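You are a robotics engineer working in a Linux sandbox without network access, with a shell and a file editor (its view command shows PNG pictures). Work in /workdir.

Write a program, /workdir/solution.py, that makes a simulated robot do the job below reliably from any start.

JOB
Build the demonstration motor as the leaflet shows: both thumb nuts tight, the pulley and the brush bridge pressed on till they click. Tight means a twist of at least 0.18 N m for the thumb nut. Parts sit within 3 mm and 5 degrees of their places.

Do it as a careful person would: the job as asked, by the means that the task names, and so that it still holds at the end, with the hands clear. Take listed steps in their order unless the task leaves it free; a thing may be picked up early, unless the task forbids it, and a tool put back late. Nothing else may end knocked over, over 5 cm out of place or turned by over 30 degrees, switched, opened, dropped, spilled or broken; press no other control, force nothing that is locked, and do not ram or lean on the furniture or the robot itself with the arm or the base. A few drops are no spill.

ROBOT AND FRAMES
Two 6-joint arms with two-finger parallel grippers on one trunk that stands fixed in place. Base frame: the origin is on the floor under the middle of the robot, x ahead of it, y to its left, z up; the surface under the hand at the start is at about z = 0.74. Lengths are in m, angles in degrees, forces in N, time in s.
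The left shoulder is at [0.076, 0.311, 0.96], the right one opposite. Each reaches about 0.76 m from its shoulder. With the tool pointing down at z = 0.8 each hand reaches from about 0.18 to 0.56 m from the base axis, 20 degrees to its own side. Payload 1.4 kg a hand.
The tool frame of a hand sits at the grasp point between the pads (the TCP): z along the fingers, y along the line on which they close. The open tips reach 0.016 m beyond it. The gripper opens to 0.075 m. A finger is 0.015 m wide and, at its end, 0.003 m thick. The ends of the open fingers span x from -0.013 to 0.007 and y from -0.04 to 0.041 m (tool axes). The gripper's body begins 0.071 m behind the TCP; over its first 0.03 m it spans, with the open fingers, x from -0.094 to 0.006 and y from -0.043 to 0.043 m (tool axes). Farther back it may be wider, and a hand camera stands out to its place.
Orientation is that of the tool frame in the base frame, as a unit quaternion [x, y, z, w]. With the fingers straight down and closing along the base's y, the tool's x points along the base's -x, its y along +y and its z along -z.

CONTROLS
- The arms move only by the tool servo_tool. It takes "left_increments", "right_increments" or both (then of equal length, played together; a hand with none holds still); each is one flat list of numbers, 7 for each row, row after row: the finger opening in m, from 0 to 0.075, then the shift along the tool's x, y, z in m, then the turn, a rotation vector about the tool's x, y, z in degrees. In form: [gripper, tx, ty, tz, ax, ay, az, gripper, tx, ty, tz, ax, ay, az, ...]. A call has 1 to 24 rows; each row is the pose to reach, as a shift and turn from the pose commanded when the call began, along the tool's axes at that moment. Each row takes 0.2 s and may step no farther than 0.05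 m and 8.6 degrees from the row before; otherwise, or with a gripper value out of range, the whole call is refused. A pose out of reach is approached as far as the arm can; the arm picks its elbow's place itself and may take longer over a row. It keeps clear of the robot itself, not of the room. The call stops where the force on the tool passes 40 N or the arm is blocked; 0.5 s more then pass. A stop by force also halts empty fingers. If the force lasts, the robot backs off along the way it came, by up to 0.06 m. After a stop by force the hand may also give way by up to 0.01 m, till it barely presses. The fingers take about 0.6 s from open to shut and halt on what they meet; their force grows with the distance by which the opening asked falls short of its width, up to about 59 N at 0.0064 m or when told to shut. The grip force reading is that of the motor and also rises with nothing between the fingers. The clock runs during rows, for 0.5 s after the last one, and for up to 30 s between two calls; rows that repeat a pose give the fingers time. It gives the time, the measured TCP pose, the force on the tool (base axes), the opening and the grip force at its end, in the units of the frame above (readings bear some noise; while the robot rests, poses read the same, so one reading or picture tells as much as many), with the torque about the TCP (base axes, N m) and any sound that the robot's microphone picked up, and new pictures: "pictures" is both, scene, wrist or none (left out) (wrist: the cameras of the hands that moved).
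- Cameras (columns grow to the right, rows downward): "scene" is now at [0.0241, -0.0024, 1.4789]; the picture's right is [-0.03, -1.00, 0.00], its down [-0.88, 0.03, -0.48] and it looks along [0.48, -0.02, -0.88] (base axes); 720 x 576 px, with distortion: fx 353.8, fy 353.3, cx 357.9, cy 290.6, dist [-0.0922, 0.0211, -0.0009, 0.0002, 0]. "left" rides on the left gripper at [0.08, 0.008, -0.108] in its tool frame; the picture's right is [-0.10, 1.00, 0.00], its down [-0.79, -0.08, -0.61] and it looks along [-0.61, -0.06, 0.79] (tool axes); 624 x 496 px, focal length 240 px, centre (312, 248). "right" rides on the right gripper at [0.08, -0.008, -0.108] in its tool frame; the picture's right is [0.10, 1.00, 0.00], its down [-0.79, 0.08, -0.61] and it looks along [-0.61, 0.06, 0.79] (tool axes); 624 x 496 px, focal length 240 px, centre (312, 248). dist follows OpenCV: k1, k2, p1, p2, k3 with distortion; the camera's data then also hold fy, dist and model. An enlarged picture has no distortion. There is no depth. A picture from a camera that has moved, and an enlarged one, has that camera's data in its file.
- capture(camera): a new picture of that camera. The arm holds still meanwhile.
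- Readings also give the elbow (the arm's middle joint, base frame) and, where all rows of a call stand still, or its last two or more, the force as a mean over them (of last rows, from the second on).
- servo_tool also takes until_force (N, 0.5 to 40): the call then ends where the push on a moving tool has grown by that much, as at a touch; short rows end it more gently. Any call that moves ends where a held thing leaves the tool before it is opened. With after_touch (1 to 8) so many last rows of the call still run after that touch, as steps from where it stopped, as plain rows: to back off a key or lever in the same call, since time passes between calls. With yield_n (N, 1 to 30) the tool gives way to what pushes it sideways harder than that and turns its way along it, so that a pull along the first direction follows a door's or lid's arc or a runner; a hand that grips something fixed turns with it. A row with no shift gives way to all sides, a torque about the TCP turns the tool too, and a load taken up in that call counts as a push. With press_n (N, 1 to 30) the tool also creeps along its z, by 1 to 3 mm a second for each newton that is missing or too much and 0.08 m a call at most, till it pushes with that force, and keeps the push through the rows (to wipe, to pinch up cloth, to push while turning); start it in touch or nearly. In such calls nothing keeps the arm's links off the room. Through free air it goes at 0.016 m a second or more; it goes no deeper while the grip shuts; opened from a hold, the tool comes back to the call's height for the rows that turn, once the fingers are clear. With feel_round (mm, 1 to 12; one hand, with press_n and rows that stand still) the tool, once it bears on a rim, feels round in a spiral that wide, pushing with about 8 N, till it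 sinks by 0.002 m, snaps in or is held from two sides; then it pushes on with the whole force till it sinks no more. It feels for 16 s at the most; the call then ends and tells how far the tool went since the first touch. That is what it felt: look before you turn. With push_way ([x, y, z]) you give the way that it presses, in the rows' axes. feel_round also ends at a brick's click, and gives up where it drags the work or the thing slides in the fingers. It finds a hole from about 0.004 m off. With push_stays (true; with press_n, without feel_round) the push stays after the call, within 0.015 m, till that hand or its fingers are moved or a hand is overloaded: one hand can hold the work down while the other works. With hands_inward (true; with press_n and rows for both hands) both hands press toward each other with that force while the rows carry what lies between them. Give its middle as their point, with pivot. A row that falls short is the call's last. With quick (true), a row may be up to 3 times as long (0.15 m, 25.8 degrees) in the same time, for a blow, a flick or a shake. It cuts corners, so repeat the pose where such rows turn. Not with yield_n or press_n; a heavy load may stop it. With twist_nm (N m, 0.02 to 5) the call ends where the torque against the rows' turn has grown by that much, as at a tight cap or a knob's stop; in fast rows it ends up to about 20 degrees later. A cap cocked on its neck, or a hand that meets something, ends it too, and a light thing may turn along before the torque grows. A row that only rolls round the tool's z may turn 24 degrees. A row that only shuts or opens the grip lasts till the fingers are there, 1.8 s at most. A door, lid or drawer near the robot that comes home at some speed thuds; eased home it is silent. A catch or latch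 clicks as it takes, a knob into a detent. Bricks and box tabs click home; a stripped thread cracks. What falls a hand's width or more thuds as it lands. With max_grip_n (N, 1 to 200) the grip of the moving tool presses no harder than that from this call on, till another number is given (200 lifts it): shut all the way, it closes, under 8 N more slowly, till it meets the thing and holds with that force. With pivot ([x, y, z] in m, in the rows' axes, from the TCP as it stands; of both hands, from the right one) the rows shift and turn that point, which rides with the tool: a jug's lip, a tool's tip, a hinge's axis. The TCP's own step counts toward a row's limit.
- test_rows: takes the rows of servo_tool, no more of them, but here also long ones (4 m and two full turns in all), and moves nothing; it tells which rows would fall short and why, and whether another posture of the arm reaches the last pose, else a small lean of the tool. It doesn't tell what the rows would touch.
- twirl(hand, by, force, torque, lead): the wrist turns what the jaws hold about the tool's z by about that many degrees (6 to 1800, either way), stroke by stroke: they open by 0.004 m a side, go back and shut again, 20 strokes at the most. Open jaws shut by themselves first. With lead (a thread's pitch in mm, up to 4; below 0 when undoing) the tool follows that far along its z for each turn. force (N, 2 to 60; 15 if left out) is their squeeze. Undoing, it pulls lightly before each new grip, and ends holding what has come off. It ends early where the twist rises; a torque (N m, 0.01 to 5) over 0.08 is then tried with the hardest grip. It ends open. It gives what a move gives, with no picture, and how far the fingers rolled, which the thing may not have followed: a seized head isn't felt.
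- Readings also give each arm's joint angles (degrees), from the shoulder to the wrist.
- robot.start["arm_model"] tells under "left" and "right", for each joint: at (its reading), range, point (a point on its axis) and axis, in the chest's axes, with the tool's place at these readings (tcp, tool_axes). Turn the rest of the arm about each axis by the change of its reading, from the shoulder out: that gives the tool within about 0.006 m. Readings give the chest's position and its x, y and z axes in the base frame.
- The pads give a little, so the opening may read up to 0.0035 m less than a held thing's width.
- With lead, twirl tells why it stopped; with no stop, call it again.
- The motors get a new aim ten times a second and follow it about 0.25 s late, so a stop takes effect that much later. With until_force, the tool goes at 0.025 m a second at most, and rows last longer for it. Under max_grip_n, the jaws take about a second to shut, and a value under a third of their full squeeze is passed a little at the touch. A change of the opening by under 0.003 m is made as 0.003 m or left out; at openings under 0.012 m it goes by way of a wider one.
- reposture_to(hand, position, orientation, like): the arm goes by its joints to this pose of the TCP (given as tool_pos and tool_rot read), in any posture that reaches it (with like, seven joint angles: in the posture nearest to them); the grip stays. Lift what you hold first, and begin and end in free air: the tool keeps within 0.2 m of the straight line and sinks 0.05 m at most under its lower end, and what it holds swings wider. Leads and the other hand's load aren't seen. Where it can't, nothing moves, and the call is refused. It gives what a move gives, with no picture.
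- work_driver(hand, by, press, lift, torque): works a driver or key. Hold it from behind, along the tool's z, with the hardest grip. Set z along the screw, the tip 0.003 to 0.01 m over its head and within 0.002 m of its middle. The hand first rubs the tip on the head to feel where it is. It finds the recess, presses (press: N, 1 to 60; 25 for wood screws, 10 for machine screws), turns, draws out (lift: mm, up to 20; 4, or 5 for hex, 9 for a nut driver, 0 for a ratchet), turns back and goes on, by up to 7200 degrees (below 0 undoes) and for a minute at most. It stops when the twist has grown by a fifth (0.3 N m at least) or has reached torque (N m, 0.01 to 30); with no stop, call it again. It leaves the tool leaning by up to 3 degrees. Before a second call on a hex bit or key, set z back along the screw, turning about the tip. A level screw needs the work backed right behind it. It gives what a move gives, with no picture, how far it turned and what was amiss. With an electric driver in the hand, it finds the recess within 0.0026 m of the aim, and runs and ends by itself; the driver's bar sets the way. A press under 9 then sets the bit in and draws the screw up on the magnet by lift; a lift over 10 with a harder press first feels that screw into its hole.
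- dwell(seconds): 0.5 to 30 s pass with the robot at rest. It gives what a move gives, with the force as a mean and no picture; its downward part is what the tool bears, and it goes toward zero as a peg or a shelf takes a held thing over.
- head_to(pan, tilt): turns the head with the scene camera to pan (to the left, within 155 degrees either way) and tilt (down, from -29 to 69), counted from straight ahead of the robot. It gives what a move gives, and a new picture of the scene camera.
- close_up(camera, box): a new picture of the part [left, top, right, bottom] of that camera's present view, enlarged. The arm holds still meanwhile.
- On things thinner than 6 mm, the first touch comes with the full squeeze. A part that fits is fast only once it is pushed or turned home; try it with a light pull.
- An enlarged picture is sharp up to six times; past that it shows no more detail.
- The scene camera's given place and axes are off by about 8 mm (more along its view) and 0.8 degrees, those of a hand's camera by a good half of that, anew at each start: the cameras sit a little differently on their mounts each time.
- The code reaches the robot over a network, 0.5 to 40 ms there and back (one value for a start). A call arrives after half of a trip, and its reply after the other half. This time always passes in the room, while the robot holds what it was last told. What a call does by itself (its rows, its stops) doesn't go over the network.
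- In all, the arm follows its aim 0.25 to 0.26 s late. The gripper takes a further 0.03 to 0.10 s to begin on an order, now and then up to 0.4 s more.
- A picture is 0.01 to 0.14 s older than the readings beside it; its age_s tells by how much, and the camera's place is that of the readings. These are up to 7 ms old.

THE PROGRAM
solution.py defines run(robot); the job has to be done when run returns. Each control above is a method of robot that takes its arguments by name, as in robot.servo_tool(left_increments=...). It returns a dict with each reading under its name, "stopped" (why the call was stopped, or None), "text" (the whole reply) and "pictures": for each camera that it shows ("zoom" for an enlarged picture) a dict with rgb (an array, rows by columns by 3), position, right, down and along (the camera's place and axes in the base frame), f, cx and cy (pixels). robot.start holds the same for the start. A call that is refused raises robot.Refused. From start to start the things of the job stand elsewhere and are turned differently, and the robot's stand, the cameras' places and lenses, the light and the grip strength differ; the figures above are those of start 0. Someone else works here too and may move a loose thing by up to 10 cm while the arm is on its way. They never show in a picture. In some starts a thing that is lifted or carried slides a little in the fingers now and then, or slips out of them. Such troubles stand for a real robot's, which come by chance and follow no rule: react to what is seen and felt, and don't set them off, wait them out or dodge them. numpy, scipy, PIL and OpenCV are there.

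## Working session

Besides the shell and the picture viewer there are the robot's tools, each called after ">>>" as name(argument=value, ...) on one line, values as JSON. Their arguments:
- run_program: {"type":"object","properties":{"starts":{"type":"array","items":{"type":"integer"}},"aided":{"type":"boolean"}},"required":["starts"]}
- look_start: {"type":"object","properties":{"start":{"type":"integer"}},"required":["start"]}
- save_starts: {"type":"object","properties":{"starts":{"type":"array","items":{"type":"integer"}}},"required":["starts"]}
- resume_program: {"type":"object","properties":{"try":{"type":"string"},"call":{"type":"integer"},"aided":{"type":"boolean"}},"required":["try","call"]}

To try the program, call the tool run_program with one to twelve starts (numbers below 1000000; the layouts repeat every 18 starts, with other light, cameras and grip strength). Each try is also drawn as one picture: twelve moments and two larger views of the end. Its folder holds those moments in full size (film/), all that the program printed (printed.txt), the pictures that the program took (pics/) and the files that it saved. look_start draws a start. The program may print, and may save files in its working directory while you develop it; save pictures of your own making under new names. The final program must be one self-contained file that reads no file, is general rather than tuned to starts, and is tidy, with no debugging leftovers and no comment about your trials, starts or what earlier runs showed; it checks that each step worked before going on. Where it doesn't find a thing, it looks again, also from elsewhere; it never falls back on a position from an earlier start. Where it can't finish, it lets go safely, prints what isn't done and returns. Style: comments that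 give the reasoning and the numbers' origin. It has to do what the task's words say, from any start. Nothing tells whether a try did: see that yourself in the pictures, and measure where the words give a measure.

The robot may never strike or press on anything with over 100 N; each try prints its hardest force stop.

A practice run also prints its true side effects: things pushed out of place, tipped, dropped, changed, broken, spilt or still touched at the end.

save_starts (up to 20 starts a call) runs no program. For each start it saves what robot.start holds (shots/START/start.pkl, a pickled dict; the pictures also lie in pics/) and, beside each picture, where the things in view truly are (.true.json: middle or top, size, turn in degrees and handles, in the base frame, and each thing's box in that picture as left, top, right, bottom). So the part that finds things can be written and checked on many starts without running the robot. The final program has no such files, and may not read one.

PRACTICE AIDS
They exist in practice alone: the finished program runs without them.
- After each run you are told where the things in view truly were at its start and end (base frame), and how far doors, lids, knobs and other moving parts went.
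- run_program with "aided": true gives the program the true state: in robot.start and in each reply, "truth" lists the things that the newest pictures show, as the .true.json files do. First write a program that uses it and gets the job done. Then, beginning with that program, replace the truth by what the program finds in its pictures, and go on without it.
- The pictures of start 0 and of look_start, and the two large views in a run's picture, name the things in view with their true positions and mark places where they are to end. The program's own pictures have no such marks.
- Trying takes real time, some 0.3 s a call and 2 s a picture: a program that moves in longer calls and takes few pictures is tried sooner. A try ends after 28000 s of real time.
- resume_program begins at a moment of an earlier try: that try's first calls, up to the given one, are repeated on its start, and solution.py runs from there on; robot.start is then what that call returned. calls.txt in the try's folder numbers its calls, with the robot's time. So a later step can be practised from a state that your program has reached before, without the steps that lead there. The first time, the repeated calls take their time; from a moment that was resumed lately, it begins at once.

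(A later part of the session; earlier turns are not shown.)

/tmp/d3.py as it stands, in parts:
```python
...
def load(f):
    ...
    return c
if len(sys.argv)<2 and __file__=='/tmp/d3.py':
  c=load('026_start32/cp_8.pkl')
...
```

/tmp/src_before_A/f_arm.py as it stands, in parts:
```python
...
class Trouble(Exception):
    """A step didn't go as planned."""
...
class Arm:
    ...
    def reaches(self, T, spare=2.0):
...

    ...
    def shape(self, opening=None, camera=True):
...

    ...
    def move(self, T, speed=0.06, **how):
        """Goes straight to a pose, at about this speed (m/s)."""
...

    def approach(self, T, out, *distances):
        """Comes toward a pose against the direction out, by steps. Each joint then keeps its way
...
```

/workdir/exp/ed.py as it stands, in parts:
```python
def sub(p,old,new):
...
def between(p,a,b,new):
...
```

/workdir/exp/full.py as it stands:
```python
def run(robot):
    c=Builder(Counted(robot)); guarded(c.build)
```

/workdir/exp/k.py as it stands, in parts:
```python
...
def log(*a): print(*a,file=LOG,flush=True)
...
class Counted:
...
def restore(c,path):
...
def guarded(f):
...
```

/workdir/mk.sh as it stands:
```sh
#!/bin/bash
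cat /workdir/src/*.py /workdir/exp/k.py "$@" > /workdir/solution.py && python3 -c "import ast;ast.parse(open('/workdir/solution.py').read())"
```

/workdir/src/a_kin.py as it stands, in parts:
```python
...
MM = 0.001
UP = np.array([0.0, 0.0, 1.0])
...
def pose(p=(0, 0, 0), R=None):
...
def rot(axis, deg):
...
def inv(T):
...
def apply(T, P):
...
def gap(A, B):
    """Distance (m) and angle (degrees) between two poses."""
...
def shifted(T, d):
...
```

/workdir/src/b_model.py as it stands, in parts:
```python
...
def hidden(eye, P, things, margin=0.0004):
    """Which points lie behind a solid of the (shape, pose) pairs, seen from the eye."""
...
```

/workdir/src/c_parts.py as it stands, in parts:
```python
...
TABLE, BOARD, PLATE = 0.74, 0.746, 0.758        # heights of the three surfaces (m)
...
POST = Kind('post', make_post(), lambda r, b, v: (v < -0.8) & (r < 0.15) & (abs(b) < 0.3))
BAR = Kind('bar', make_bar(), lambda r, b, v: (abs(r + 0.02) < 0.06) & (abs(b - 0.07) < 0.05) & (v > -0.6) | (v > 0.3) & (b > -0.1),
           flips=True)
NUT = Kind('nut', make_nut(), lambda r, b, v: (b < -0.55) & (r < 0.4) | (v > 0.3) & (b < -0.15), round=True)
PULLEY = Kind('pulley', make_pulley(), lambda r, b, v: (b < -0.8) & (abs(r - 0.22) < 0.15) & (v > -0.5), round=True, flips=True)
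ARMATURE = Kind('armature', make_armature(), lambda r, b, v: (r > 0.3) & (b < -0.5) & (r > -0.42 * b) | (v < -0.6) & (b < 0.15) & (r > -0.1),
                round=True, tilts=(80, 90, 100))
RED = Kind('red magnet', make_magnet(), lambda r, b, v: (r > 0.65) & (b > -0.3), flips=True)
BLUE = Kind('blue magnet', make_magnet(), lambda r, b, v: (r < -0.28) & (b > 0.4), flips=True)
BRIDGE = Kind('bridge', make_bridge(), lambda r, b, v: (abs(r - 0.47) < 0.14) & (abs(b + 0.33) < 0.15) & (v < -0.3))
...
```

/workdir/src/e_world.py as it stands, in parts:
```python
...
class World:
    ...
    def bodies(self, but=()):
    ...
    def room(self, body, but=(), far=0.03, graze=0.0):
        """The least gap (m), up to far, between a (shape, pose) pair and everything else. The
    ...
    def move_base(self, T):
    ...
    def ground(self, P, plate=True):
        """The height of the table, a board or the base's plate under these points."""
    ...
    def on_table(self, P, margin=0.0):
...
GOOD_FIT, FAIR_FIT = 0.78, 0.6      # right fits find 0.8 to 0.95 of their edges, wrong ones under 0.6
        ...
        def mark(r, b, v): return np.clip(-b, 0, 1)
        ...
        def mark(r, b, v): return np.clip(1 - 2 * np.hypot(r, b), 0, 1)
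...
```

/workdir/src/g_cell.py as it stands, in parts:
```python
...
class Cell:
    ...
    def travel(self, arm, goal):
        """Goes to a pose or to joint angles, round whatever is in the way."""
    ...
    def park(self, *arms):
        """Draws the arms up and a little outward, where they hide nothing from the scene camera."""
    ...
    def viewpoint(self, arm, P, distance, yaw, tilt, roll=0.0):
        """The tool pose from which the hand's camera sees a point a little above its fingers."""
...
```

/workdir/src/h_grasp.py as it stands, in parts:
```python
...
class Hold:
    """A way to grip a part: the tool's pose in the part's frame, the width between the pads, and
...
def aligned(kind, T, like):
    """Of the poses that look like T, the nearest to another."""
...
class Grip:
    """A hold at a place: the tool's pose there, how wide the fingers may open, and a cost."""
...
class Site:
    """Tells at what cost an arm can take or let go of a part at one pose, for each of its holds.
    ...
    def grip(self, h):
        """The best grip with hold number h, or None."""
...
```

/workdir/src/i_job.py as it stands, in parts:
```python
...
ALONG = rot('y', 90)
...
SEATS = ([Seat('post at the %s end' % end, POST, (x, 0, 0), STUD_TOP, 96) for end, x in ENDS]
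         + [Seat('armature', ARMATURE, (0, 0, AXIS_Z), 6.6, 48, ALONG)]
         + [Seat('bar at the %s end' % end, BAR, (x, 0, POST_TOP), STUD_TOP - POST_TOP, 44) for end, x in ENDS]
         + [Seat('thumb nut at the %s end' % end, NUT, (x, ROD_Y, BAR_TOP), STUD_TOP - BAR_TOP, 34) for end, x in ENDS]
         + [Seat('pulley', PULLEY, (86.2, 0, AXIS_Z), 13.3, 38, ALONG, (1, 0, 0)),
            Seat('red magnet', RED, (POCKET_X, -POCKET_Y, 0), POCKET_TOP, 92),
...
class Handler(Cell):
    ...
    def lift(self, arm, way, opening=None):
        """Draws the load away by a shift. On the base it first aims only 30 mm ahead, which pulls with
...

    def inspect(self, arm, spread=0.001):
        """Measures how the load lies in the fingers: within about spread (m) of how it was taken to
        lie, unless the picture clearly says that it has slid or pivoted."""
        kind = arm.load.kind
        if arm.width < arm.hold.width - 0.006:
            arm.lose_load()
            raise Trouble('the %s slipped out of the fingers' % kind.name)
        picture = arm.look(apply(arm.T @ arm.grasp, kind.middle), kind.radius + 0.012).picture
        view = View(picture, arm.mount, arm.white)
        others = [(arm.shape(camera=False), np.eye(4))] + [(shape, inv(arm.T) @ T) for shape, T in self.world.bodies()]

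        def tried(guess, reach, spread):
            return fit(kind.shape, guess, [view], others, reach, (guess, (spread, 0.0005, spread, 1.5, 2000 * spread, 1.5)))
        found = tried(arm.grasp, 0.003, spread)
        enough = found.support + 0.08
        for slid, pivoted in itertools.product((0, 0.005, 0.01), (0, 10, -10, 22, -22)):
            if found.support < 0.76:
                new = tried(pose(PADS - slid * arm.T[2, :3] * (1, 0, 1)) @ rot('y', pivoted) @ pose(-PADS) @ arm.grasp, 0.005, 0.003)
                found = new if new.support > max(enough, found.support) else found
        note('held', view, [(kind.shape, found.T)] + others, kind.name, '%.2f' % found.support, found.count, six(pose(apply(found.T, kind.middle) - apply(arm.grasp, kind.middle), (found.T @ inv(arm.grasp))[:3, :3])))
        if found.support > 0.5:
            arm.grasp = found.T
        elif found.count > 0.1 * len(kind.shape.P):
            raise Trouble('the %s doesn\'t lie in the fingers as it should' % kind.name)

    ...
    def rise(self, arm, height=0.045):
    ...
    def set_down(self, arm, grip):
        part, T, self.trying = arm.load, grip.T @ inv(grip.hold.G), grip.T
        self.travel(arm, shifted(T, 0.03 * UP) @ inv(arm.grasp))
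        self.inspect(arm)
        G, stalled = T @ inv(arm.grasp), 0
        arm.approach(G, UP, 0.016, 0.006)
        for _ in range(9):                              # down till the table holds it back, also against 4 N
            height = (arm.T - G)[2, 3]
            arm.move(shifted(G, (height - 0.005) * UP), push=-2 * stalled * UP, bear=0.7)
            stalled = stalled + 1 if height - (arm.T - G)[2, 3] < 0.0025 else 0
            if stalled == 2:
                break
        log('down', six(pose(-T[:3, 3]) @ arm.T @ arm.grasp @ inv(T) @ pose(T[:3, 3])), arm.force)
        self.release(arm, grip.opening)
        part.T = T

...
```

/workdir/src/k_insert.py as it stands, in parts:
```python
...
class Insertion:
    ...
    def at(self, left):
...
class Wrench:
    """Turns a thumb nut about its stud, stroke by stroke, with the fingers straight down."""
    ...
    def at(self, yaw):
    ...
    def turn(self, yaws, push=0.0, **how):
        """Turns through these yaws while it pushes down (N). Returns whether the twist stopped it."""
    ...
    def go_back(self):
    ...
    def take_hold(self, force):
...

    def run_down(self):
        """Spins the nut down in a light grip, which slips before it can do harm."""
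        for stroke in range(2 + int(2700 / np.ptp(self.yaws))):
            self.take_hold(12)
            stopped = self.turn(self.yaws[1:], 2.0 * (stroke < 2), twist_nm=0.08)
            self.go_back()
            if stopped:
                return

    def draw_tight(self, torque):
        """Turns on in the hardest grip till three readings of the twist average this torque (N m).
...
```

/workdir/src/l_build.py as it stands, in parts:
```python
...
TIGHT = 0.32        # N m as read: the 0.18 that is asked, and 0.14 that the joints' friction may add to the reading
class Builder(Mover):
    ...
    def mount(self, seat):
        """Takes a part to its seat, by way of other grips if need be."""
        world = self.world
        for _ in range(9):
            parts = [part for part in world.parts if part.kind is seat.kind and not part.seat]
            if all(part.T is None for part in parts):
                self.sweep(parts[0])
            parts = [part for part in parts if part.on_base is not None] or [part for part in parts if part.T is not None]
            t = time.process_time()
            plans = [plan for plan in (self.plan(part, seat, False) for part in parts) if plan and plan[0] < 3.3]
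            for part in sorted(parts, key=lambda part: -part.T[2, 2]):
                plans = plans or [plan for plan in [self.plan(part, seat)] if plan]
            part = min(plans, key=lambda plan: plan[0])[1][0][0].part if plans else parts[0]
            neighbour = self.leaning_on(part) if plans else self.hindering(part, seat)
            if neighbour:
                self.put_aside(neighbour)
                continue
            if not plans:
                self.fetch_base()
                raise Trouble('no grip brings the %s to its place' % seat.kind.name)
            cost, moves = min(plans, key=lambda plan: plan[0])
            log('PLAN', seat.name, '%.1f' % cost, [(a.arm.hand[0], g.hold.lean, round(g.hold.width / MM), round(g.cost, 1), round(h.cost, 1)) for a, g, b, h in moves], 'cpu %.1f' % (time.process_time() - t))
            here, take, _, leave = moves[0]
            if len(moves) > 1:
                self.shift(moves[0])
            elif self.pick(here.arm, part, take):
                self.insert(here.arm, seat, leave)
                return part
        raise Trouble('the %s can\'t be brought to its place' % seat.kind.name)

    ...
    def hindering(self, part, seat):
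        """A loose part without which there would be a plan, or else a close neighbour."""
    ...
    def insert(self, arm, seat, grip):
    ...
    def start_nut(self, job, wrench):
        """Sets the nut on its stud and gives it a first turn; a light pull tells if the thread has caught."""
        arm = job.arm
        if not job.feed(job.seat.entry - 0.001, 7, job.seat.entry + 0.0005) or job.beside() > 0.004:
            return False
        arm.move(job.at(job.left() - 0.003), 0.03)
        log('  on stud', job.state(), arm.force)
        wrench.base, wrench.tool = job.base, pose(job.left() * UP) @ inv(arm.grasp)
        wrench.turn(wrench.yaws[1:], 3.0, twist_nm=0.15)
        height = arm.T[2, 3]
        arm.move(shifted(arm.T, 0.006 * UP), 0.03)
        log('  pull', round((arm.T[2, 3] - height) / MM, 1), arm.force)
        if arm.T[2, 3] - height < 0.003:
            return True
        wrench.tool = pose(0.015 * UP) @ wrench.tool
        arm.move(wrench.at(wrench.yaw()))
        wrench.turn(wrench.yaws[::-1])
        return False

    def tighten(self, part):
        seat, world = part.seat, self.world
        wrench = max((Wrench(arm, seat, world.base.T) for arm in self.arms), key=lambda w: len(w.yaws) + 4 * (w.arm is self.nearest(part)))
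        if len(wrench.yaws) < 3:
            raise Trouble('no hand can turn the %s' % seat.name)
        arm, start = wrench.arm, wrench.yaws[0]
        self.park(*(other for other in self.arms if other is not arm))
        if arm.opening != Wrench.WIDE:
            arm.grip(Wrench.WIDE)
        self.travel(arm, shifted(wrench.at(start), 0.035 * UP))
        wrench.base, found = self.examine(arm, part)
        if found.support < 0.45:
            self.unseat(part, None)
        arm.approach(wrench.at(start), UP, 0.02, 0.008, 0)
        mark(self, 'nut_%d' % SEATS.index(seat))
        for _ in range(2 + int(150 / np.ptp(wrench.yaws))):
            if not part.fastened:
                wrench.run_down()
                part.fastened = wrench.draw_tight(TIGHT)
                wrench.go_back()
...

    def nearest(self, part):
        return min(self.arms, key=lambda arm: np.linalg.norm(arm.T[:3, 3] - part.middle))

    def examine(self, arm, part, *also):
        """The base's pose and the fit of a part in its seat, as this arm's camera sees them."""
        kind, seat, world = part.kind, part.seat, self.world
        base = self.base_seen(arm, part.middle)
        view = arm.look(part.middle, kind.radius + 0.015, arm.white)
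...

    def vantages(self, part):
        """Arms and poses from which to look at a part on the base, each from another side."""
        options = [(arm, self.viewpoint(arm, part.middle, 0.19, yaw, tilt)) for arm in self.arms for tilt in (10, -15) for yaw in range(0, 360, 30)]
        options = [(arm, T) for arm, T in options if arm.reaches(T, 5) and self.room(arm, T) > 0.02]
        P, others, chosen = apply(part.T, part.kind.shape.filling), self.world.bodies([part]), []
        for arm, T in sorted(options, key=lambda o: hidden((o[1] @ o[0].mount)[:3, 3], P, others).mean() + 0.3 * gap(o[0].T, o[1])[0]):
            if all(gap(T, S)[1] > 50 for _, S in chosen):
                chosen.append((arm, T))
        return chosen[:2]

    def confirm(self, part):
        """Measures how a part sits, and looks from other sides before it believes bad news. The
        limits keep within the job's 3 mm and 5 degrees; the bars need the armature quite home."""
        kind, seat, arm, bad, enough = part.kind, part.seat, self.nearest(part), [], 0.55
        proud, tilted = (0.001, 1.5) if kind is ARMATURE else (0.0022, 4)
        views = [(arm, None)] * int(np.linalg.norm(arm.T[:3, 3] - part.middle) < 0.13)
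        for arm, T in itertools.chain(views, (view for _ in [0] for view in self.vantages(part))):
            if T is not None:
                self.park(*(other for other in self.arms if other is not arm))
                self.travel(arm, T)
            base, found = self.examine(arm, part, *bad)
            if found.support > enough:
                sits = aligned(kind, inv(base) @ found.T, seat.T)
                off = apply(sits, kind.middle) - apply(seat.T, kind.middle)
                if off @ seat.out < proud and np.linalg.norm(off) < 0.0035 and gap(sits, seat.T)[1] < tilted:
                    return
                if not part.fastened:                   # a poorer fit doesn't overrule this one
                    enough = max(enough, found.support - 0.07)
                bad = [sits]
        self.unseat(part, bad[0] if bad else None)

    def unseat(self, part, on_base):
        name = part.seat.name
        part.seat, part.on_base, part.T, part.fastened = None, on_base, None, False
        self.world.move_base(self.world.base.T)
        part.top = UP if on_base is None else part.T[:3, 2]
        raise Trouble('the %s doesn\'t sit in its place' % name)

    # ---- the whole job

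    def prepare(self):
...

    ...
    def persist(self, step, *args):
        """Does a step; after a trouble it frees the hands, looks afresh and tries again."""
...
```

```bash
cd /workdir; cat > /tmp/e2.py <<'EOF'
import sys; sys.path.insert(0,'/workdir/exp')
from ed import *
# --- unscrewing
sub('k_insert.py',"""    def run_down(self):
""","""    def holds(self):
        \"\"\"Whether the thread holds the nut against a pull of about 3 N.\"\"\"
        arm, start = self.arm, self.arm.T
        arm.move(shifted(start, 0.006 * UP), 0.03)
        log('  pull', round((arm.T - start)[2, 3] / MM, 1), arm.force)
        return (arm.T - start)[2, 3] < 0.003

    def undo(self):
        \"\"\"Turns the nut back in the hardest grip till it comes off, and ends holding it.\"\"\"
        for _ in range(2 + int(2700 / np.ptp(self.yaws))):
            self.turn(self.yaws[1:])
            self.take_hold(200)
            self.turn(self.yaws[-2::-1])
            if not self.holds():
                return
            self.arm.grip(self.WIDE)
        raise Trouble('the %s doesn\\'t come undone' % self.seat.name)

    def run_down(self):
""")
sub('l_build.py',"""        height = arm.T[2, 3]
        arm.move(shifted(arm.T, 0.006 * UP), 0.03)
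        log('  pull', round((arm.T[2, 3] - height) / MM, 1), arm.force)
        if arm.T[2, 3] - height < 0.003:
            return True
""","""        if wrench.holds():
            return True
""")
between('l_build.py',"    def tighten(self, part):","    def nearest(self, part):",'''    def wrench_on(self, part, seat):
        """Brings a hand's open fingers down round a nut on its stud."""
        wrench = max((Wrench(arm, seat, self.world.base.T) for arm in self.arms), key=lambda w: len(w.yaws) + 4 * (w.arm is self.nearest(part)))
        if len(wrench.yaws) < 3:
            raise Trouble('no hand can turn the %s' % seat.name)
        arm, start = wrench.arm, wrench.yaws[0]
        self.park(*(other for other in self.arms if other is not arm))
        if arm.opening != Wrench.WIDE:
            arm.grip(Wrench.WIDE)
        self.travel(arm, shifted(wrench.at(start), 0.035 * UP))
        wrench.base, found = self.examine(arm, part, seat)
        if found.support < 0.45:
            self.unseat(part, None)
        arm.approach(wrench.at(start), UP, 0.02, 0.008, 0)
        return wrench

    def tighten(self, part):
        wrench = self.wrench_on(part, part.seat)
        mark(self, 'nut_%d' % SEATS.index(part.seat))
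        for _ in range(2 + int(150 / np.ptp(wrench.yaws))):
            if not part.fastened:
                wrench.run_down()
                part.fastened = wrench.draw_tight(TIGHT)
                wrench.go_back()
        self.rise(wrench.arm)
        if not part.fastened:
            raise Trouble('the %s doesn\\'t get tight' % part.seat.name)

    def unscrew(self, part, seat):
        """Takes a nut that has jammed on its stud off again, to start it anew. Returns the arm that holds it."""
        wrench = self.wrench_on(part, seat)
        wrench.undo()
        arm = wrench.arm
        arm.grasp = inv(wrench.tool) @ pose((seat.entry - 0.001) * UP)
        arm.load, arm.hold, part.held, part.on_base = part, Hold(inv(arm.grasp), arm.width, 0, 0), True, None
        self.lift(arm, 0.025 * UP)
        self.inspect(arm, 0.003)
        return arm

''')
sub('l_build.py',"""            t = time.process_time()
""","""            if seat.kind is NUT and parts[0].on_base is not None:
                arm = self.unscrew(parts[0], seat)
                self.insert(arm, seat, Grip(arm.hold, arm.T, Wrench.WIDE, 0))
                return parts[0]
""")
sub('l_build.py',""", 'cpu %.1f' % (time.process_time() - t))""",")")
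sub('l_build.py',"""    def examine(self, arm, part, *also):
        \"\"\"The base's pose and the fit of a part in its seat, as this arm's camera sees them.\"\"\"
        kind, seat, world = part.kind, part.seat, self.world
""","""    def examine(self, arm, part, seat, *also):
        \"\"\"The base's pose and the fit of a part in or near its seat, as this arm's camera sees them.\"\"\"
        kind, world = part.kind, self.world
""")
between('l_build.py',"    def vantages(self, part):","    # ---- the whole job",'''    def vantages(self, part):
        """Arms and poses from which to look at a part on the base, each from another side."""
        P, others, chosen = apply(part.T, part.kind.shape.filling), self.world.bodies([part]), []
        for distance in (0.19, 0.23, 0.27):
            options = [(arm, self.viewpoint(arm, part.middle, distance, yaw, tilt)) for arm in self.arms for tilt in (10, -15) for yaw in range(0, 360, 30)]
            options = [(arm, T) for arm, T in options if arm.reaches(T, 5) and self.room(arm, T) > 0.02]
            for arm, T in sorted(options, key=lambda o: hidden((o[1] @ o[0].mount)[:3, 3], P, others).mean() + 0.3 * gap(o[0].T, o[1])[0]):
                if len(chosen) < 2 and all(gap(T, S)[1] > 50 for S in chosen):
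                    chosen.append(T)
                    yield arm, T

    def confirm(self, part):
        """Measures how a part sits, and looks from other sides before it believes bad news. The
        limits keep within the job's 3 mm and 5 degrees; the bars need the armature quite home."""
        kind, seat, arm, bad, enough = part.kind, part.seat, self.nearest(part), [], 0.55
        proud, tilted = (0.001, 1.5) if kind is ARMATURE else (0.0022, 4)
        views = [(arm, None)] * int(np.linalg.norm(arm.T[:3, 3] - part.middle) < 0.13)
        for arm, T in itertools.chain(views, self.vantages(part)):
            if T is not None:
                self.park(*(other for other in self.arms if other is not arm))
                self.travel(arm, T)
            base, found = self.examine(arm, part, seat, *bad)
            if found.support > enough:
                sits = aligned(kind, inv(base) @ found.T, seat.T)
                off = apply(sits, kind.middle) - apply(seat.T, kind.middle)
                if off @ seat.out < proud and np.linalg.norm(off) < 0.0035 and gap(sits, seat.T)[1] < tilted:
                    return
                if not part.fastened:                   # a poorer fit doesn't overrule this one
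                    enough = max(enough, found.support - 0.07)
                if not part.fastened or found.support > GOOD_FIT:
                    bad = [sits]
        if bad or not part.fastened:                    # only a good fit overrules a click or a tight twist
            self.unseat(part, bad[0] if bad else None)

    def unseat(self, part, on_base):
        part.seat, part.on_base, part.T, part.fastened = None, on_base, None, False
        self.world.move_base(self.world.base.T)
        part.top = UP if on_base is None else part.T[:3, 2]
        raise Trouble('the %s doesn\\'t sit in its place' % part.kind.name)

''')
# --- inspect in set_down
sub('i_job.py',"""        self.travel(arm, shifted(T, 0.03 * UP) @ inv(arm.grasp))
        self.inspect(arm)
""","""        self.travel(arm, shifted(T, 0.03 * UP) @ inv(arm.grasp))
        self.inspect(arm, strict=False)
""")
sub('i_job.py',"""    def inspect(self, arm, spread=0.001):
        \"\"\"Measures how the load lies in the fingers: within about spread (m) of how it was taken to
        lie, unless the picture clearly says that it has slid or pivoted.\"\"\"
""","""    def inspect(self, arm, spread=0.001, strict=True):
        \"\"\"Measures how the load lies in the fingers: within about spread (m) of how it was taken to
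        lie, unless the picture clearly says that it has slid or pivoted. strict: it has to be found.\"\"\"
""")
sub('i_job.py',"        elif found.count > 0.1 * len(kind.shape.P):","        elif strict and found.count > 0.1 * len(kind.shape.P):")
EOF
python /tmp/e2.py; cat > exp/r43.py <<'EOF'
def run(robot):
    c=Builder(Counted(robot)); restore(c,'/workdir/runs/026_start43/cp_nut_5.pkl')
    def go():
        c.rise(c.arms[0])
        c.persist(c.fit_part,SEATS[5]); log('DONE')
    guarded(go)
EOF
./mk.sh exp/r43.py; python -c "import solution"; rm -f log.txt
```

```text
(no output)
```

>>> resume_program(try="026_start43", call=338)

```text
start 43: the program ran to its end; ended at 600 s after 88 calls; force stops 0; side effects: none; picture: runs/028_start43/film.png
truly, at the start (base frame, m): motor base middle [0.412, -0.019, 0.785], turned -150.0 degrees; bearing post middle [0.532, 0.275, 0.773], turned -168.0 degrees; bearing bar middle [0.416, 0.153, 0.752], turned 128.0 degrees; bearing post middle [0.457, 0.25, 0.773], turned 51.0 degrees; bearing bar middle [0.332, 0.114, 0.749], turned -91.0 degrees; armature middle [0.36, -0.31, 0.776], turned 0.0 degrees; red magnet middle [0.606, -0.38, 0.75], turned 62.0 degrees; blue magnet middle [0.443, -0.252, 0.781], turned -98.0 degrees; thumb nut middle [0.482, 0.14, 0.751], turned 67.0 degrees; pulley middle [0.53, -0.249, 0.753], turned 66.0 degrees; brush bridge middle [0.286, -0.242, 0.753], turned 180.0 degrees; bearing board middle [0.44, 0.243, 0.743], turned -84.0 degrees; armature board middle [0.43, -0.31, 0.759], turned -90.0 degrees; motor leaflet middle [0.717, -0.056, 0.873], turned -95.0 degrees
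truly, at the end (base frame, m): motor base middle [0.356, 0.029, 0.785], turned -179.0 degrees; bearing post middle [0.286, 0.027, 0.785], turned -179.0 degrees; bearing bar middle [0.425, 0.031, 0.818], turned -179.0 degrees; bearing post middle [0.426, 0.03, 0.785], turned 1.0 degrees; bearing bar middle [0.286, 0.027, 0.818], turned -179.0 degrees; armature middle [0.348, 0.029, 0.808], turned -101.0 degrees; red magnet middle [0.606, -0.38, 0.75], turned 62.0 degrees; blue magnet middle [0.443, -0.252, 0.781], turned -98.0 degrees; thumb nut middle [0.482, 0.14, 0.751], turned 67.0 degrees; thumb nut middle [0.426, 0.014, 0.831], turned -98.0 degrees; pulley middle [0.53, -0.249, 0.753], turned 66.0 degrees; brush bridge middle [0.286, -0.242, 0.753], turned 180.0 degrees; bearing board middle [0.439, 0.243, 0.743], turned -84.0 degrees; motor leaflet middle [0.717, -0.056, 0.873], turned -95.0 degrees; armature board middle [0.43, -0.31, 0.759], turned -90.0 degrees
```

```bash
cd /workdir; ./lg 028_start43 . 140 | cut -c1-170; cat runs/028_start43/printed.txt | head
```

```text
n001_base 0.86 271 [ 1. 1.3 -0.1 0. -0.3 -0.3]
n002_seated nut 0.88 72 [0.1 0.1 5.9] [ -0.2 0.7 -10.8]
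CHECKPOINT nut_5 call 8 sim 444 wall 505 cpu 4
 turn 0.8 [ 1.3 -0.1 2.9 0.3 0.3 -0. ] [ 1.1 -0.9 0.7] [-0.14 -0.05 0.05] w 23.8 None
 turn -0.2 [ 1.9 0.8 1.4 -0.4 0.1 -0. ] [ 0.4 0.7 -0.4] [0.02 0. 0.02] w 47.8 None
 turn 0.6 [ 4.4 -0.1 2.2 -0.1 0.8 -0. ] [ 1.8 -1.2 1.6] [-0.02 -0.01 0. ] w 25.5 None
 turn -0.2 [ 1. 0.7 1.6 -0.4 0.1 -0. ] [ 2.2 -1.1 0.3] [0.01 0. 0.01] w 47.5 None
 turn 0.4 [ 2.8 -0.1 1.6 0. 0.3 -0. ] [ 0.7 -1.5 0.3] [-0.01 0.05 0.04] w 23.8 None
 turn -0.2 [ 1. 0.8 0.9 -0.5 0. -0. ] [ 2.8 -1.2 -0.6] [ 0.03 0. -0.01] w 47.8 None
 turn 0.4 [ 4.1 0.1 0.4 0. 0.8 -0. ] [ 2.1 -1.1 -0.4] [-0.09 0.01 0.01] w 25.5 None
 turn -0.2 [ 1.4 0.8 0.6 -0.4 0.1 -0. ] [ 2. -1.2 0.4] [ 0.02 0.01 -0.01] w 48.5 None
 turn 0.6 [ 3.8 0. -0. 0.1 0.8 -0. ] [ 1.6 -1.6 0.7] [-0.06 -0.1 -0.02] w 24.8 None
 turn -0.5 [ 3. 0.6 -0. -0.4 0.2 -0. ] [ 1.9 -0.7 0.1] [-0.01 0. -0.01] w 47.8 None
 turn 0.6 [ 5.6 -0. 0.1 -0. 0.9 -0. ] [ 2.4 -2.2 0.8] [0. 0.03 0.03] w 24.0 None
 turn -0.4 [ 1.6 0.1 2.5 -0.3 0.2 -0. ] [ 2.4 -1.2 0.4] [ 0.01 0.01 -0.03] w 48.0 None
 turn 0.7 [ 5. 0. 1.9 -0.4 0.9 -0. ] [ 3. -0.8 -0.1] [-0.02 0.03 0.02] w 25.5 None
 turn -0.4 [ 1.4 0.8 1.2 -0.4 0.1 -0. ] [ 2.2 -1.6 0.3] [-0.02 0.01 0.02] w 47.5 None
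 turn 0.8 [ 3.2 0. 1. -0. 0.6 -0. ] [ 2.3 -1.1 0.2] [-0.08 -0.06 0.03] w 23.8 None
 turn -0.4 [ 1. 0.8 0.8 -0.4 0.2 -0. ] [ 2.4 -0.9 0.3] [0.04 0.02 0.02] w 47.8 None
 turn 0.6 [ 4.6 0.3 0.4 0.1 0.8 -0. ] [ 2.5 -2.6 0.1] [0.08 0.01 0.08] w 25.5 None
 turn -0.2 [ 1.3 2.2 0.9 -0.3 0.1 -0. ] [-0.4 0.4 0.2] [-0.04 -0.04 -0.03] w 48.5 None
 SAYS 46 servo_tool ['stopped in row 8 (left hand): the torque grew by the amount asked; the commanded pose is now the measured one']
STOPPED left stopped in row 8 (left hand): the torque grew by the amount asked; the commanded pose is now the measured one
 turn 99.1 [ 2.5 1.3 0.8 -0. 0.6 -0. ] [-1.3 1.7 -0.1] [-0.02 0.07 -0.06] w 23.8 stopped in row 8 (left hand): the torque grew by the amount asked; the commanded pose is 
 turn -0.3 [ 1.3 -0.9 0.2 -0.2 0.1 -0. ] [ 1.7 -2.2 -1.2] [ 0.02 -0.01 -0.04] w 47.8 None
 tight 0.32 0.86 -1.6 [ 1.1 -0.2 1.7] [-1.4 -2. -3.7] [0.16 0.2 0.07] w 24.8
 tight 0.32 0.36 -4.2 [1.2 0.4 2.1] [-3.2 0.2 -0.5] [-0.2 -0.31 0.12] w 24.8
 tight 0.32 0.81 -5.6 [1.2 0.4 1.7] [-0.9 -0.5 -0.2] [ 0.04 -0.08 0.15] w 24.8
 tight 0.32 1.04 -7.0 [1.3 0.5 2. ] [-1.5 -0.5 -0.3] [0.14 0.06 0.09] w 24.8
 tight 0.32 0.72 -9.2 [1.2 0.8 2.2] [-3.8 1.1 -0.4] [-0.13 -0.3 0.12] w 24.8
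 tight 0.32 1.02 -10.7 [1. 0.9 2.1] [-3. 0.2 -0.5] [ 0. -0.18 0.16] w 24.8
 tight 0.32 1.54 -11.8 [1.1 1.1 2. ] [-2. -0.4 -0.3] [0.24 0.19 0.11] w 24.8
 tight 0.32 1.39 -13.7 [1. 1. 2.1] [-2.2 -0.5 0.4] [ 0.14 -0.02 0.13] w 24.8
 tight 0.32 1.16 -15.7 [1. 1.1 2.1] [-3.3 0. 0.7] [-0.09 -0.19 0.16] w 24.8
 tight 0.32 1.54 -16.9 [0.9 0.8 2. ] [-0.1 -1.7 -0.5] [0.08 0. 0.2 ] w 24.8
 tight 0.32 1.57 -18.3 [2.6 0.4 1.9] [-1.4 -0.7 1.1] [0. 0.04 0.22] w 24.8
 tight 0.32 1.85 -19.2 [1.5 1.2 2.2] [-2.1 -0.4 -0.9] [0.14 0.08 0.16] w 24.8
 tight 0.32 1.47 -21.1 [3.2 0.4 2.4] [-4.6 2.5 0.2] [-0.19 -0.27 0.24] w 24.8
 tight 0.32 1.64 -22.0 [1.1 0.9 2.1] [-1.5 -1.5 -0.1] [0.16 0.21 0.18] w 24.8
 tight 0.32 1.51 -23.5 [2.4 0.6 2.1] [-1.1 0.4 0.1] [0.11 0.21 0.15] w 24.8
 tight 0.32 1.16 -25.4 [1.9 0.4 1.9] [-1.8 0. 0.6] [-0.18 -0.18 0.17] w 24.5
 tight 0.32 1.4 -26.7 [1.2 0.3 1.6] [-3.2 1.7 -2.3] [0.08 0.16 0.15] w 24.5
 tight 0.32 1.2 -28.5 [1.7 0.1 2. ] [-1. 0.8 0.1] [0.05 0.14 0.09] w 24.5
 tight 0.32 0.78 -30.8 [0.9 0.1 1.8] [-0.3 -0.5 0. ] [-0.07 -0.04 0.09] w 24.3
 tight 0.32 0.67 -32.9 [1. 0.3 1.9] [-1.2 0.9 -0.4] [0.11 0.22 0.02] w 24.0
 tight 0.32 -0.29 -36.1 [1.3 0.3 2. ] [-2.9 1.5 -0.8] [ 0.02 0.05 -0.08] w 23.5
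 tight 0.32 0.25 -37.8 [0.7 0.6 1.7] [-0.6 -0.5 -0.4] [-0.08 -0.11 0.06] w 23.2
 tight 0.32 1.14 -39.1 [1.2 0.5 1.7] [-1.7 0.3 0.1] [0. 0.04 0.2 ] w 23.2
 tight 0.32 1.57 -40.0 [1.2 0.7 1.8] [-3.5 1.5 0. ] [-0.18 -0.12 0.2 ] w 23.2
 tight 0.32 1.68 -41.3 [1. 0.3 1.7] [-3.2 0. 0. ] [0.1 0. 0.22] w 23.2
 tight 0.32 2.01 -42.2 [1.1 0.3 1.2] [-1.4 -0.1 -3.1] [0.14 0.11 0.27] w 23.0
 tight 0.32 2.41 -42.8 [1.2 0.4 1.2] [-1. 0.1 -2.6] [0.15 0.18 0.28] w 23.0
 tight 0.32 2.52 -43.6 [1.4 0.6 1.7] [-1.9 -0.5 -1.1] [0.06 0.06 0.29] w 23.0
 tight 0.32 2.57 -44.4 [1.5 0.6 1.7] [-3.4 0. -0.5] [0.07 0.08 0.26] w 23.0
 tight 0.32 2.59 -45.4 [1.6 0.6 1.7] [-1.5 -0.8 0.4] [0.21 0.09 0.33] w 23.0
 tight 0.32 2.87 -45.7 [1.5 0.6 1.6] [-0.6 -1. -0.4] [0.25 0.15 0.28] w 23.0
 tight 0.32 2.96 -46.4 [1.6 0.7 1.6] [-2. 0.6 -0.1] [0.11 0.15 0.32] w 23.0
 tight 0.32 2.61 -47.4 [1.5 0.6 1.7] [-2.9 -0.5 1. ] [0.07 0.02 0.37] w 23.0
 turn -0.2 [-0.5 -0.2 0.3 -0. -0.2 -0. ] [ 1.9 -1.4 0.2] [0.01 0.01 0. ] w 48.0 None
n003_base 0.87 295 [-0. -0.7 -0. 0.1 -0.3 -0. ]
n004_seated nut 0.95 75 [0.1 0.2 0.3] [-0.3 0.1 -9.2]
DONE
```

```bash
cd /workdir; ./mk.sh exp/full.py; cat exp/t6.py | head -30; cat > /tmp/mc.py <<'EOF'
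import sys; seed=int(sys.argv[1]); N=int(sys.argv[2])
__file__='x'; exec(open('/tmp/d3.py').read())
import glob
rng=np.random.default_rng(seed)
runs=['025_start%d'%s for s in range(18,30)]+['026_start%d'%s for s in range(30,41)]
ATT={POST:[np.eye(4),ALONG,ALONG,rot('y',-90),rot('x',90),rot('x',180)],BAR:[np.eye(4),ALONG],NUT:[np.eye(4),rot('x',180),ALONG],PULLEY:[np.eye(4),np.eye(4),ALONG],ARMATURE:[ALONG],
 RED:[rot('x',90),rot('x',-90),rot('x',90),ALONG,np.eye(4)],BRIDGE:[ALONG,rot('y',-90),rot('x',90),rot('x',180)]}; ATT[BLUE]=ATT[RED]
out=[]
while len(out)<N:
    run=runs[rng.integers(len(runs))]; i=rng.integers(11); f='%s/cp_%s.pkl'%(run,'base' if i==0 else i-1)
    if not os.path.exists('/workdir/runs/'+f): continue
    c=load(f); seat=SEATS[i]; w=c.world
    ps=[p for p in w.parts if p.kind is seat.kind and not p.seat and p.T is not None]
    if not ps: continue
    part=ps[0]; k=part.kind; a=part.middle; b=apply(w.base.T,seat.T[:3,3])
    for _ in range(50):
        P=a+(b-a)*rng.uniform(0,1)+rng.normal(0,0.06,3); R=ATT[k][rng.integers(len(ATT[k]))]
        T=rot('z',rng.uniform(0,360))@R@pose(-k.middle); T=shifted(T,P*(1,1,0)); C=apply(T,k.shape.corners)
        g=w.ground(C)
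        if np.ptp(g)>0 or not w.on_table(C).all(): continue
        T=shifted(T,(g[0]+0.0002-apply(T,k.shape.P)[:,2].min())*UP)
        if w.room((k.shape,shifted(T,0.001*UP)),[part],0.01)>0.0003: break
    else: continue
    part.T=T; t=time.time()
    plan=c.plan(part,seat); h=None
    if not plan: h=c.hindering(part,seat); h=h and (h.kind.name,bool(c.plan(h)))
    print(f,k.name,(part.middle*1000).round(),T[2,:3].round(1),'onplate' if g[0]==PLATE else '','%.1f/%d'%(plan[0],len(plan[1])) if plan else 'NONE',h or '','%.1fs'%(time.time()-t),flush=True)
    out.append((f,i,w.parts.index(part),T,plan and plan[0]))
pickle.dump(out,open('/tmp/mc%d.pkl'%seed,'wb'))
EOF
(timeout 500 python /tmp/mc.py 1 120 > /tmp/mc1.txt 2>&1 &) ; timeout 500 python /tmp/mc.py 2 120 > /tmp/mc2.txt 2>&1; sleep 5; cat /tmp/mc1.txt /tmp/mc2.txt | wc -l; cat /tmp/mc1.txt /tmp/mc2.txt | grep "NONE\|Error\|line"
```

```text
import os,sys; os.chdir('/tmp'); exec(open('/workdir/solution.py').read())
def log(*a): print(*a)
class Fake: Refused=Exception; start=pickle.load(open('/workdir/shots/0/start.pkl','rb'))
def draw(c,way=()):
    im=np.full((420,700,3),255,np.uint8); w=c.world
    def px(P): return np.c_[350-P[:,1]*500,430-P[:,0]*500].astype(np.int32)
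    def hull(b,col,t=1): cv2.polylines(im,[cv2.convexHull(px(apply(b[1],b[0].corners)))],True,col,t)
    g=np.array([(x,y,0) for x in np.arange(0,.85,.01) for y in np.arange(-.7,.7,.01)])
    for u in px(g[w.on_table(g)]): cv2.circle(im,tuple(int(v) for v in u),1,(200,200,200))
    for b in w.boards: hull(b,(0,150,0))
    for b in w.bodies(): hull(b,(0,0,0))
    for B in way: hull((BASE.shape,B),(0,0,255))
    for k in (-1,1): cv2.circle(im,tuple(int(v) for v in px(np.array([[.06,.3*k,0]]))[0]),int(.467*500),(255,0,0))
    return im
if __name__=='__main__':
  for f in sys.argv[1:]:
    c=Builder(Fake); restore(c,'/workdir/runs/'+f); t=time.time(); way,bl=c.base_goal()
    cv2.imwrite('/tmp/lay_%s.png'%f.split('/')[0],draw(c,way[-1:]))
212
025_start18/cp_0.pkl post [539.  98. 767.] [ 0.  0. -1.]  NONE  2.2s
026_start37/cp_8.pkl blue magnet [ 482. -118.  783.] [-1.  0.  0.] onplate NONE  0.9s
026_start37/cp_9.pkl bridge [ 517. -189.  766.] [0. 1. 0.]  NONE  0.4s
025_start27/cp_9.pkl bridge [ 417. -176.  766.] [0. 1. 0.]  NONE  0.5s
026_start39/cp_base.pkl post [652. 127. 749.] [-1.  0.  0.]  NONE  4.0s
026_start36/cp_0.pkl post [573.  17. 767.] [ 0.  0. -1.]  NONE  3.4s
026_start30/cp_7.pkl red magnet [ 452. -290.  771.] [-1.  0.  0.]  NONE ('bridge', True) 1.7s
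026_start38/cp_base.pkl post [546. 242. 755.] [-1.  0.  0.]  NONE ('nut', True) 2.0s
025_start20/cp_base.pkl post [416. 170. 772.] [0. 1. 0.]  NONE ('bar', True) 3.2s
025_start19/cp_4.pkl nut [672. -39. 748.] [0. 0. 1.]  NONE  4.2s
025_start26/cp_6.pkl pulley [320. -38. 775.] [-1.  0.  0.] onplate NONE  22.7s
025_start29/cp_base.pkl post [256. 125. 749.] [-1.  0.  0.]  NONE  3.6s
026_start37/cp_8.pkl blue magnet [ 441. -309.  765.] [-1.  0.  0.]  NONE  1.5s
025_start29/cp_3.pkl bar [379.  32. 767.] [-1.  0.  0.] onplate NONE  5.4s
026_start36/cp_base.pkl post [348. 130. 766.] [0. 1. 0.]  NONE ('nut', True) 2.3s
026_start36/cp_7.pkl red magnet [335. -98. 765.] [-1.  0.  0.]  NONE  1.9s
025_start24/cp_7.pkl red magnet [ 553. -380.  771.] [-1.  0.  0.]  NONE ('blue magnet', True) 2.3s
026_start33/cp_8.pkl blue magnet [601. -71. 765.] [-1.  0.  0.]  NONE  1.5s
025_start28/cp_9.pkl bridge [ 600. -273.  766.] [0. 1. 0.]  NONE  0.8s
025_start19/cp_base.pkl post [668. -42. 767.] [0. 0. 1.]  NONE ('bar', True) 2.8s
026_start32/cp_4.pkl nut [252.  17. 766.] [0. 0. 1.] onplate NONE  16.0s
026_start38/cp_0.pkl post [633. 113. 767.] [ 0.  0. -1.]  NONE  3.6s
025_start29/cp_base.pkl post [345. 281. 773.] [ 0.  0. -1.]  NONE ('nut', True) 2.8s
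026_start32/cp_0.pkl post [417. 174. 772.] [0. 1. 0.]  NONE  2.4s
025_start19/cp_2.pkl bar [565. -48. 767.] [-1.  0.  0.] onplate NONE ('nut', True) 3.1s
025_start23/cp_0.pkl post [301. 155. 767.] [ 0.  0. -1.]  NONE  3.5s
026_start31/cp_1.pkl armature [ 209. -384.  762.] [-1.  0.  0.]  NONE  2.9s
025_start29/cp_0.pkl post [487. 268. 773.] [ 0.  0. -1.]  NONE ('bar', True) 2.6s
025_start24/cp_base.pkl post [444. 115. 773.] [ 0.  0. -1.]  NONE ('post', True) 0.9s
026_start32/cp_3.pkl bar [384.   0. 767.] [-1.  0.  0.] onplate NONE  4.8s
```

```bash
cd /workdir; cat > /tmp/mc_b.py <<'EOF'
import sys; ARGS=sys.argv[1:]
__file__='x'; exec(open('/tmp/d3.py').read())
import re
cases=[]
for s in (1,2):
    if os.path.exists('/tmp/mc%d.pkl'%s): cases+=pickle.load(open('/tmp/mc%d.pkl'%s,'rb'))
def setup(case):
    f,i,pi,T,_=case; c=load(f); part=c.world.parts[pi]; part.T=T; return c,part,SEATS[i]
if __name__=='x' and ARGS[:1]==['none']:
  for n,case in enumerate(cases):
    if case[4]: continue
    c,part,seat=setup(case); t=time.time(); plan=c.plan(part,seat)
    gr=[]
    for a in c.arms:
        s=Site(c,a,part,part.T); fin=[i for i,x in enumerate(s.costs.copy()) if x<99]; gr.append((len(fin),sorted({(s.holds[i].lean,round(s.holds[i].width/MM)) for i in fin if s.grip(i)})))
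    print(n,case[0],part.kind.name,(part.middle*1000).round(),part.T[2,:3].round(1),'%.1f/%d'%(plan[0],len(plan[1])) if plan else 'NONE',str(gr).replace(' ','')[:130] if not plan else '','%.1fs'%(time.time()-t),flush=True)
EOF
sleep 20; ls /tmp/mc?.pkl; wc -l /tmp/mc?.txt; python /tmp/mc_b.py none
```

```text
/tmp/mc2.pkl
  116 /tmp/mc1.txt
  120 /tmp/mc2.txt
  236 total
13 025_start18/cp_0.pkl post [539.  98. 767.] [ 0.  0. -1.] NONE [(48,[(135,52),(150,52),(165,18),(165,52)]),(8,[])] 0.5s
17 026_start37/cp_8.pkl blue magnet [ 482. -118.  783.] [-1.  0.  0.] NONE [(0,[]),(36,[])] 0.5s
18 026_start37/cp_9.pkl bridge [ 517. -189.  766.] [0. 1. 0.] NONE [(0,[]),(12,[(-135,16),(-120,16),(-105,16)])] 0.4s
21 025_start27/cp_9.pkl bridge [ 417. -176.  766.] [0. 1. 0.] NONE [(4,[(-135,16)]),(16,[(-135,16),(-120,16),(-105,16),(-90,16)])] 0.4s
22 026_start39/cp_base.pkl post [652. 127. 749.] [-1.  0.  0.] NONE [(0,[]),(0,[])] 0.4s
23 026_start36/cp_0.pkl post [573.  17. 767.] [ 0.  0. -1.] NONE [(16,[]),(16,[(135,18)])] 0.4s
28 026_start30/cp_7.pkl red magnet [ 452. -290.  771.] [-1.  0.  0.] NONE [(0,[]),(42,[(-135,20),(-120,20),(-105,20),(-90,20),(-75,20)])] 0.3s
29 026_start38/cp_base.pkl post [546. 242. 755.] [-1.  0.  0.] NONE [(41,[]),(0,[])] 0.6s
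32 025_start20/cp_base.pkl post [416. 170. 772.] [0. 1. 0.] NONE [(40,[(-135,18),(-120,18),(-105,18),(-90,18),(-75,18)]),(16,[(-135,18),(-120,18)])] 0.4s
36 025_start19/cp_4.pkl nut [672. -39. 748.] [0. 0. 1.] NONE [(0,[]),(3,[])] 0.5s
38 025_start26/cp_6.pkl pulley [320. -38. 775.] [-1.  0.  0.] NONE [(16,[]),(48,[])] 4.6s
43 025_start29/cp_base.pkl post [256. 125. 749.] [-1.  0.  0.] NONE [(6,[]),(0,[])] 0.4s
45 026_start37/cp_8.pkl blue magnet [ 441. -309.  765.] [-1.  0.  0.] NONE [(0,[]),(40,[(-135,20),(-120,20),(-105,20),(-90,20),(-75,20)])] 0.4s
66 025_start29/cp_3.pkl bar [379.  32. 767.] [-1.  0.  0.] NONE [(44,[]),(24,[])] 0.8s
72 026_start36/cp_base.pkl post [348. 130. 766.] [0. 1. 0.] NONE [(48,[(-90,18),(-75,18),(60,18),(75,18),(90,18),(105,18),(120,18)]),(12,[(60,18),(75,18)])] 0.5s
82 026_start36/cp_7.pkl red magnet [335. -98. 765.] [-1.  0.  0.] NONE [(23,[(-120,20),(-105,20),(-90,20),(105,20)]),(28,[(-120,20),(-105,20),(-90,20),(-75,20)])] 0.5s
83 025_start24/cp_7.pkl red magnet [ 553. -380.  771.] [-1.  0.  0.] NONE [(0,[]),(24,[(-135,20),(-120,20),(-105,20)])] 0.4s
92 026_start40/cp_4.pkl nut [384.  78. 766.] [0. 0. 1.] NONE [(36,[]),(36,[])] 6.4s
99 026_start40/cp_6.pkl pulley [ 422. -244.  754.] [0. 0. 1.] NONE [(5,[(-48,34),(-45,34)]),(20,[(-48,34),(-45,34),(-38,34),(-30,34),(-15,34),(0,34),(15,34)])] 2.3s
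100 025_start22/cp_base.pkl post [469. 117. 749.] [1. 0. 0.] NONE [(20,[]),(8,[])] 0.6s
104 025_start24/cp_0.pkl post [591. 334. 767.] [ 0.  0. -1.] NONE [(48,[(135,18),(135,52),(150,18),(150,52),(165,18),(165,52)]),(0,[])] 0.4s
111 025_start21/cp_1.pkl armature [ 391. -377.  768.] [-1.  0.  0.] NONE [(0,[]),(20,[(45,44),(60,44),(75,44),(90,44),(105,44)])] 0.5s
122 026_start33/cp_8.pkl blue magnet [601. -71. 765.] [-1.  0.  0.] NONE [(4,[(-135,20)]),(0,[])] 0.7s
126 025_start28/cp_9.pkl bridge [ 600. -273.  766.] [0. 1. 0.] NONE [(0,[]),(8,[(-135,16),(-120,16)])] 0.7s
127 025_start19/cp_base.pkl post [668. -42. 767.] [0. 0. 1.] NONE [(2,[]),(2,[])] 0.7s
128 026_start32/cp_4.pkl nut [252.  17. 766.] [0. 0. 1.] NONE [(36,[]),(36,[])] 3.4s
133 026_start38/cp_0.pkl post [633. 113. 767.] [ 0.  0. -1.] NONE [(20,[(-150,18),(135,18),(135,52)]),(0,[])] 0.4s
151 025_start29/cp_base.pkl post [345. 281. 773.] [ 0.  0. -1.] NONE [(100,[(-165,18),(-165,52),(-150,18),(-150,52),(-135,18),(135,18),(135,52),(150,18),(150,52),(165,18),(165,52),(180,18),(180,52)]) 0.4s
163 026_start32/cp_0.pkl post [417. 174. 772.] [0. 1. 0.] NONE [(40,[(-135,18),(-120,18),(-105,18),(-90,18),(-75,18)]),(0,[])] 0.3s
193 025_start19/cp_2.pkl bar [565. -48. 767.] [-1.  0.  0.] NONE [(0,[]),(8,[])] 0.3s
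200 025_start23/cp_0.pkl post [301. 155. 767.] [ 0.  0. -1.] NONE [(72,[(-165,18),(-165,52),(-150,18),(-150,52),(-135,18),(135,18),(150,18),(165,18),(180,18),(180,52)]),(39,[(165,18),(165,52),(180 0.6s
204 026_start31/cp_1.pkl armature [ 209. -384.  762.] [-1.  0.  0.] NONE [(0,[]),(0,[])] 0.3s
208 025_start29/cp_0.pkl post [487. 268. 773.] [ 0.  0. -1.] NONE [(84,[(-165,18),(-150,18),(135,18),(135,52),(150,18),(150,52),(165,18),(165,52),(180,18),(180,52)]),(0,[])] 0.5s
229 025_start24/cp_base.pkl post [444. 115. 773.] [ 0.  0. -1.] NONE [(84,[(-165,18),(135,18),(135,52),(150,18),(150,52),(165,18),(165,52),(180,18),(180,52)]),(32,[(135,18),(135,52),(150,18),(150,52) 0.7s
234 026_start32/cp_3.pkl bar [384.   0. 767.] [-1.  0.  0.] NONE [(24,[]),(52,[])] 0.8s
```

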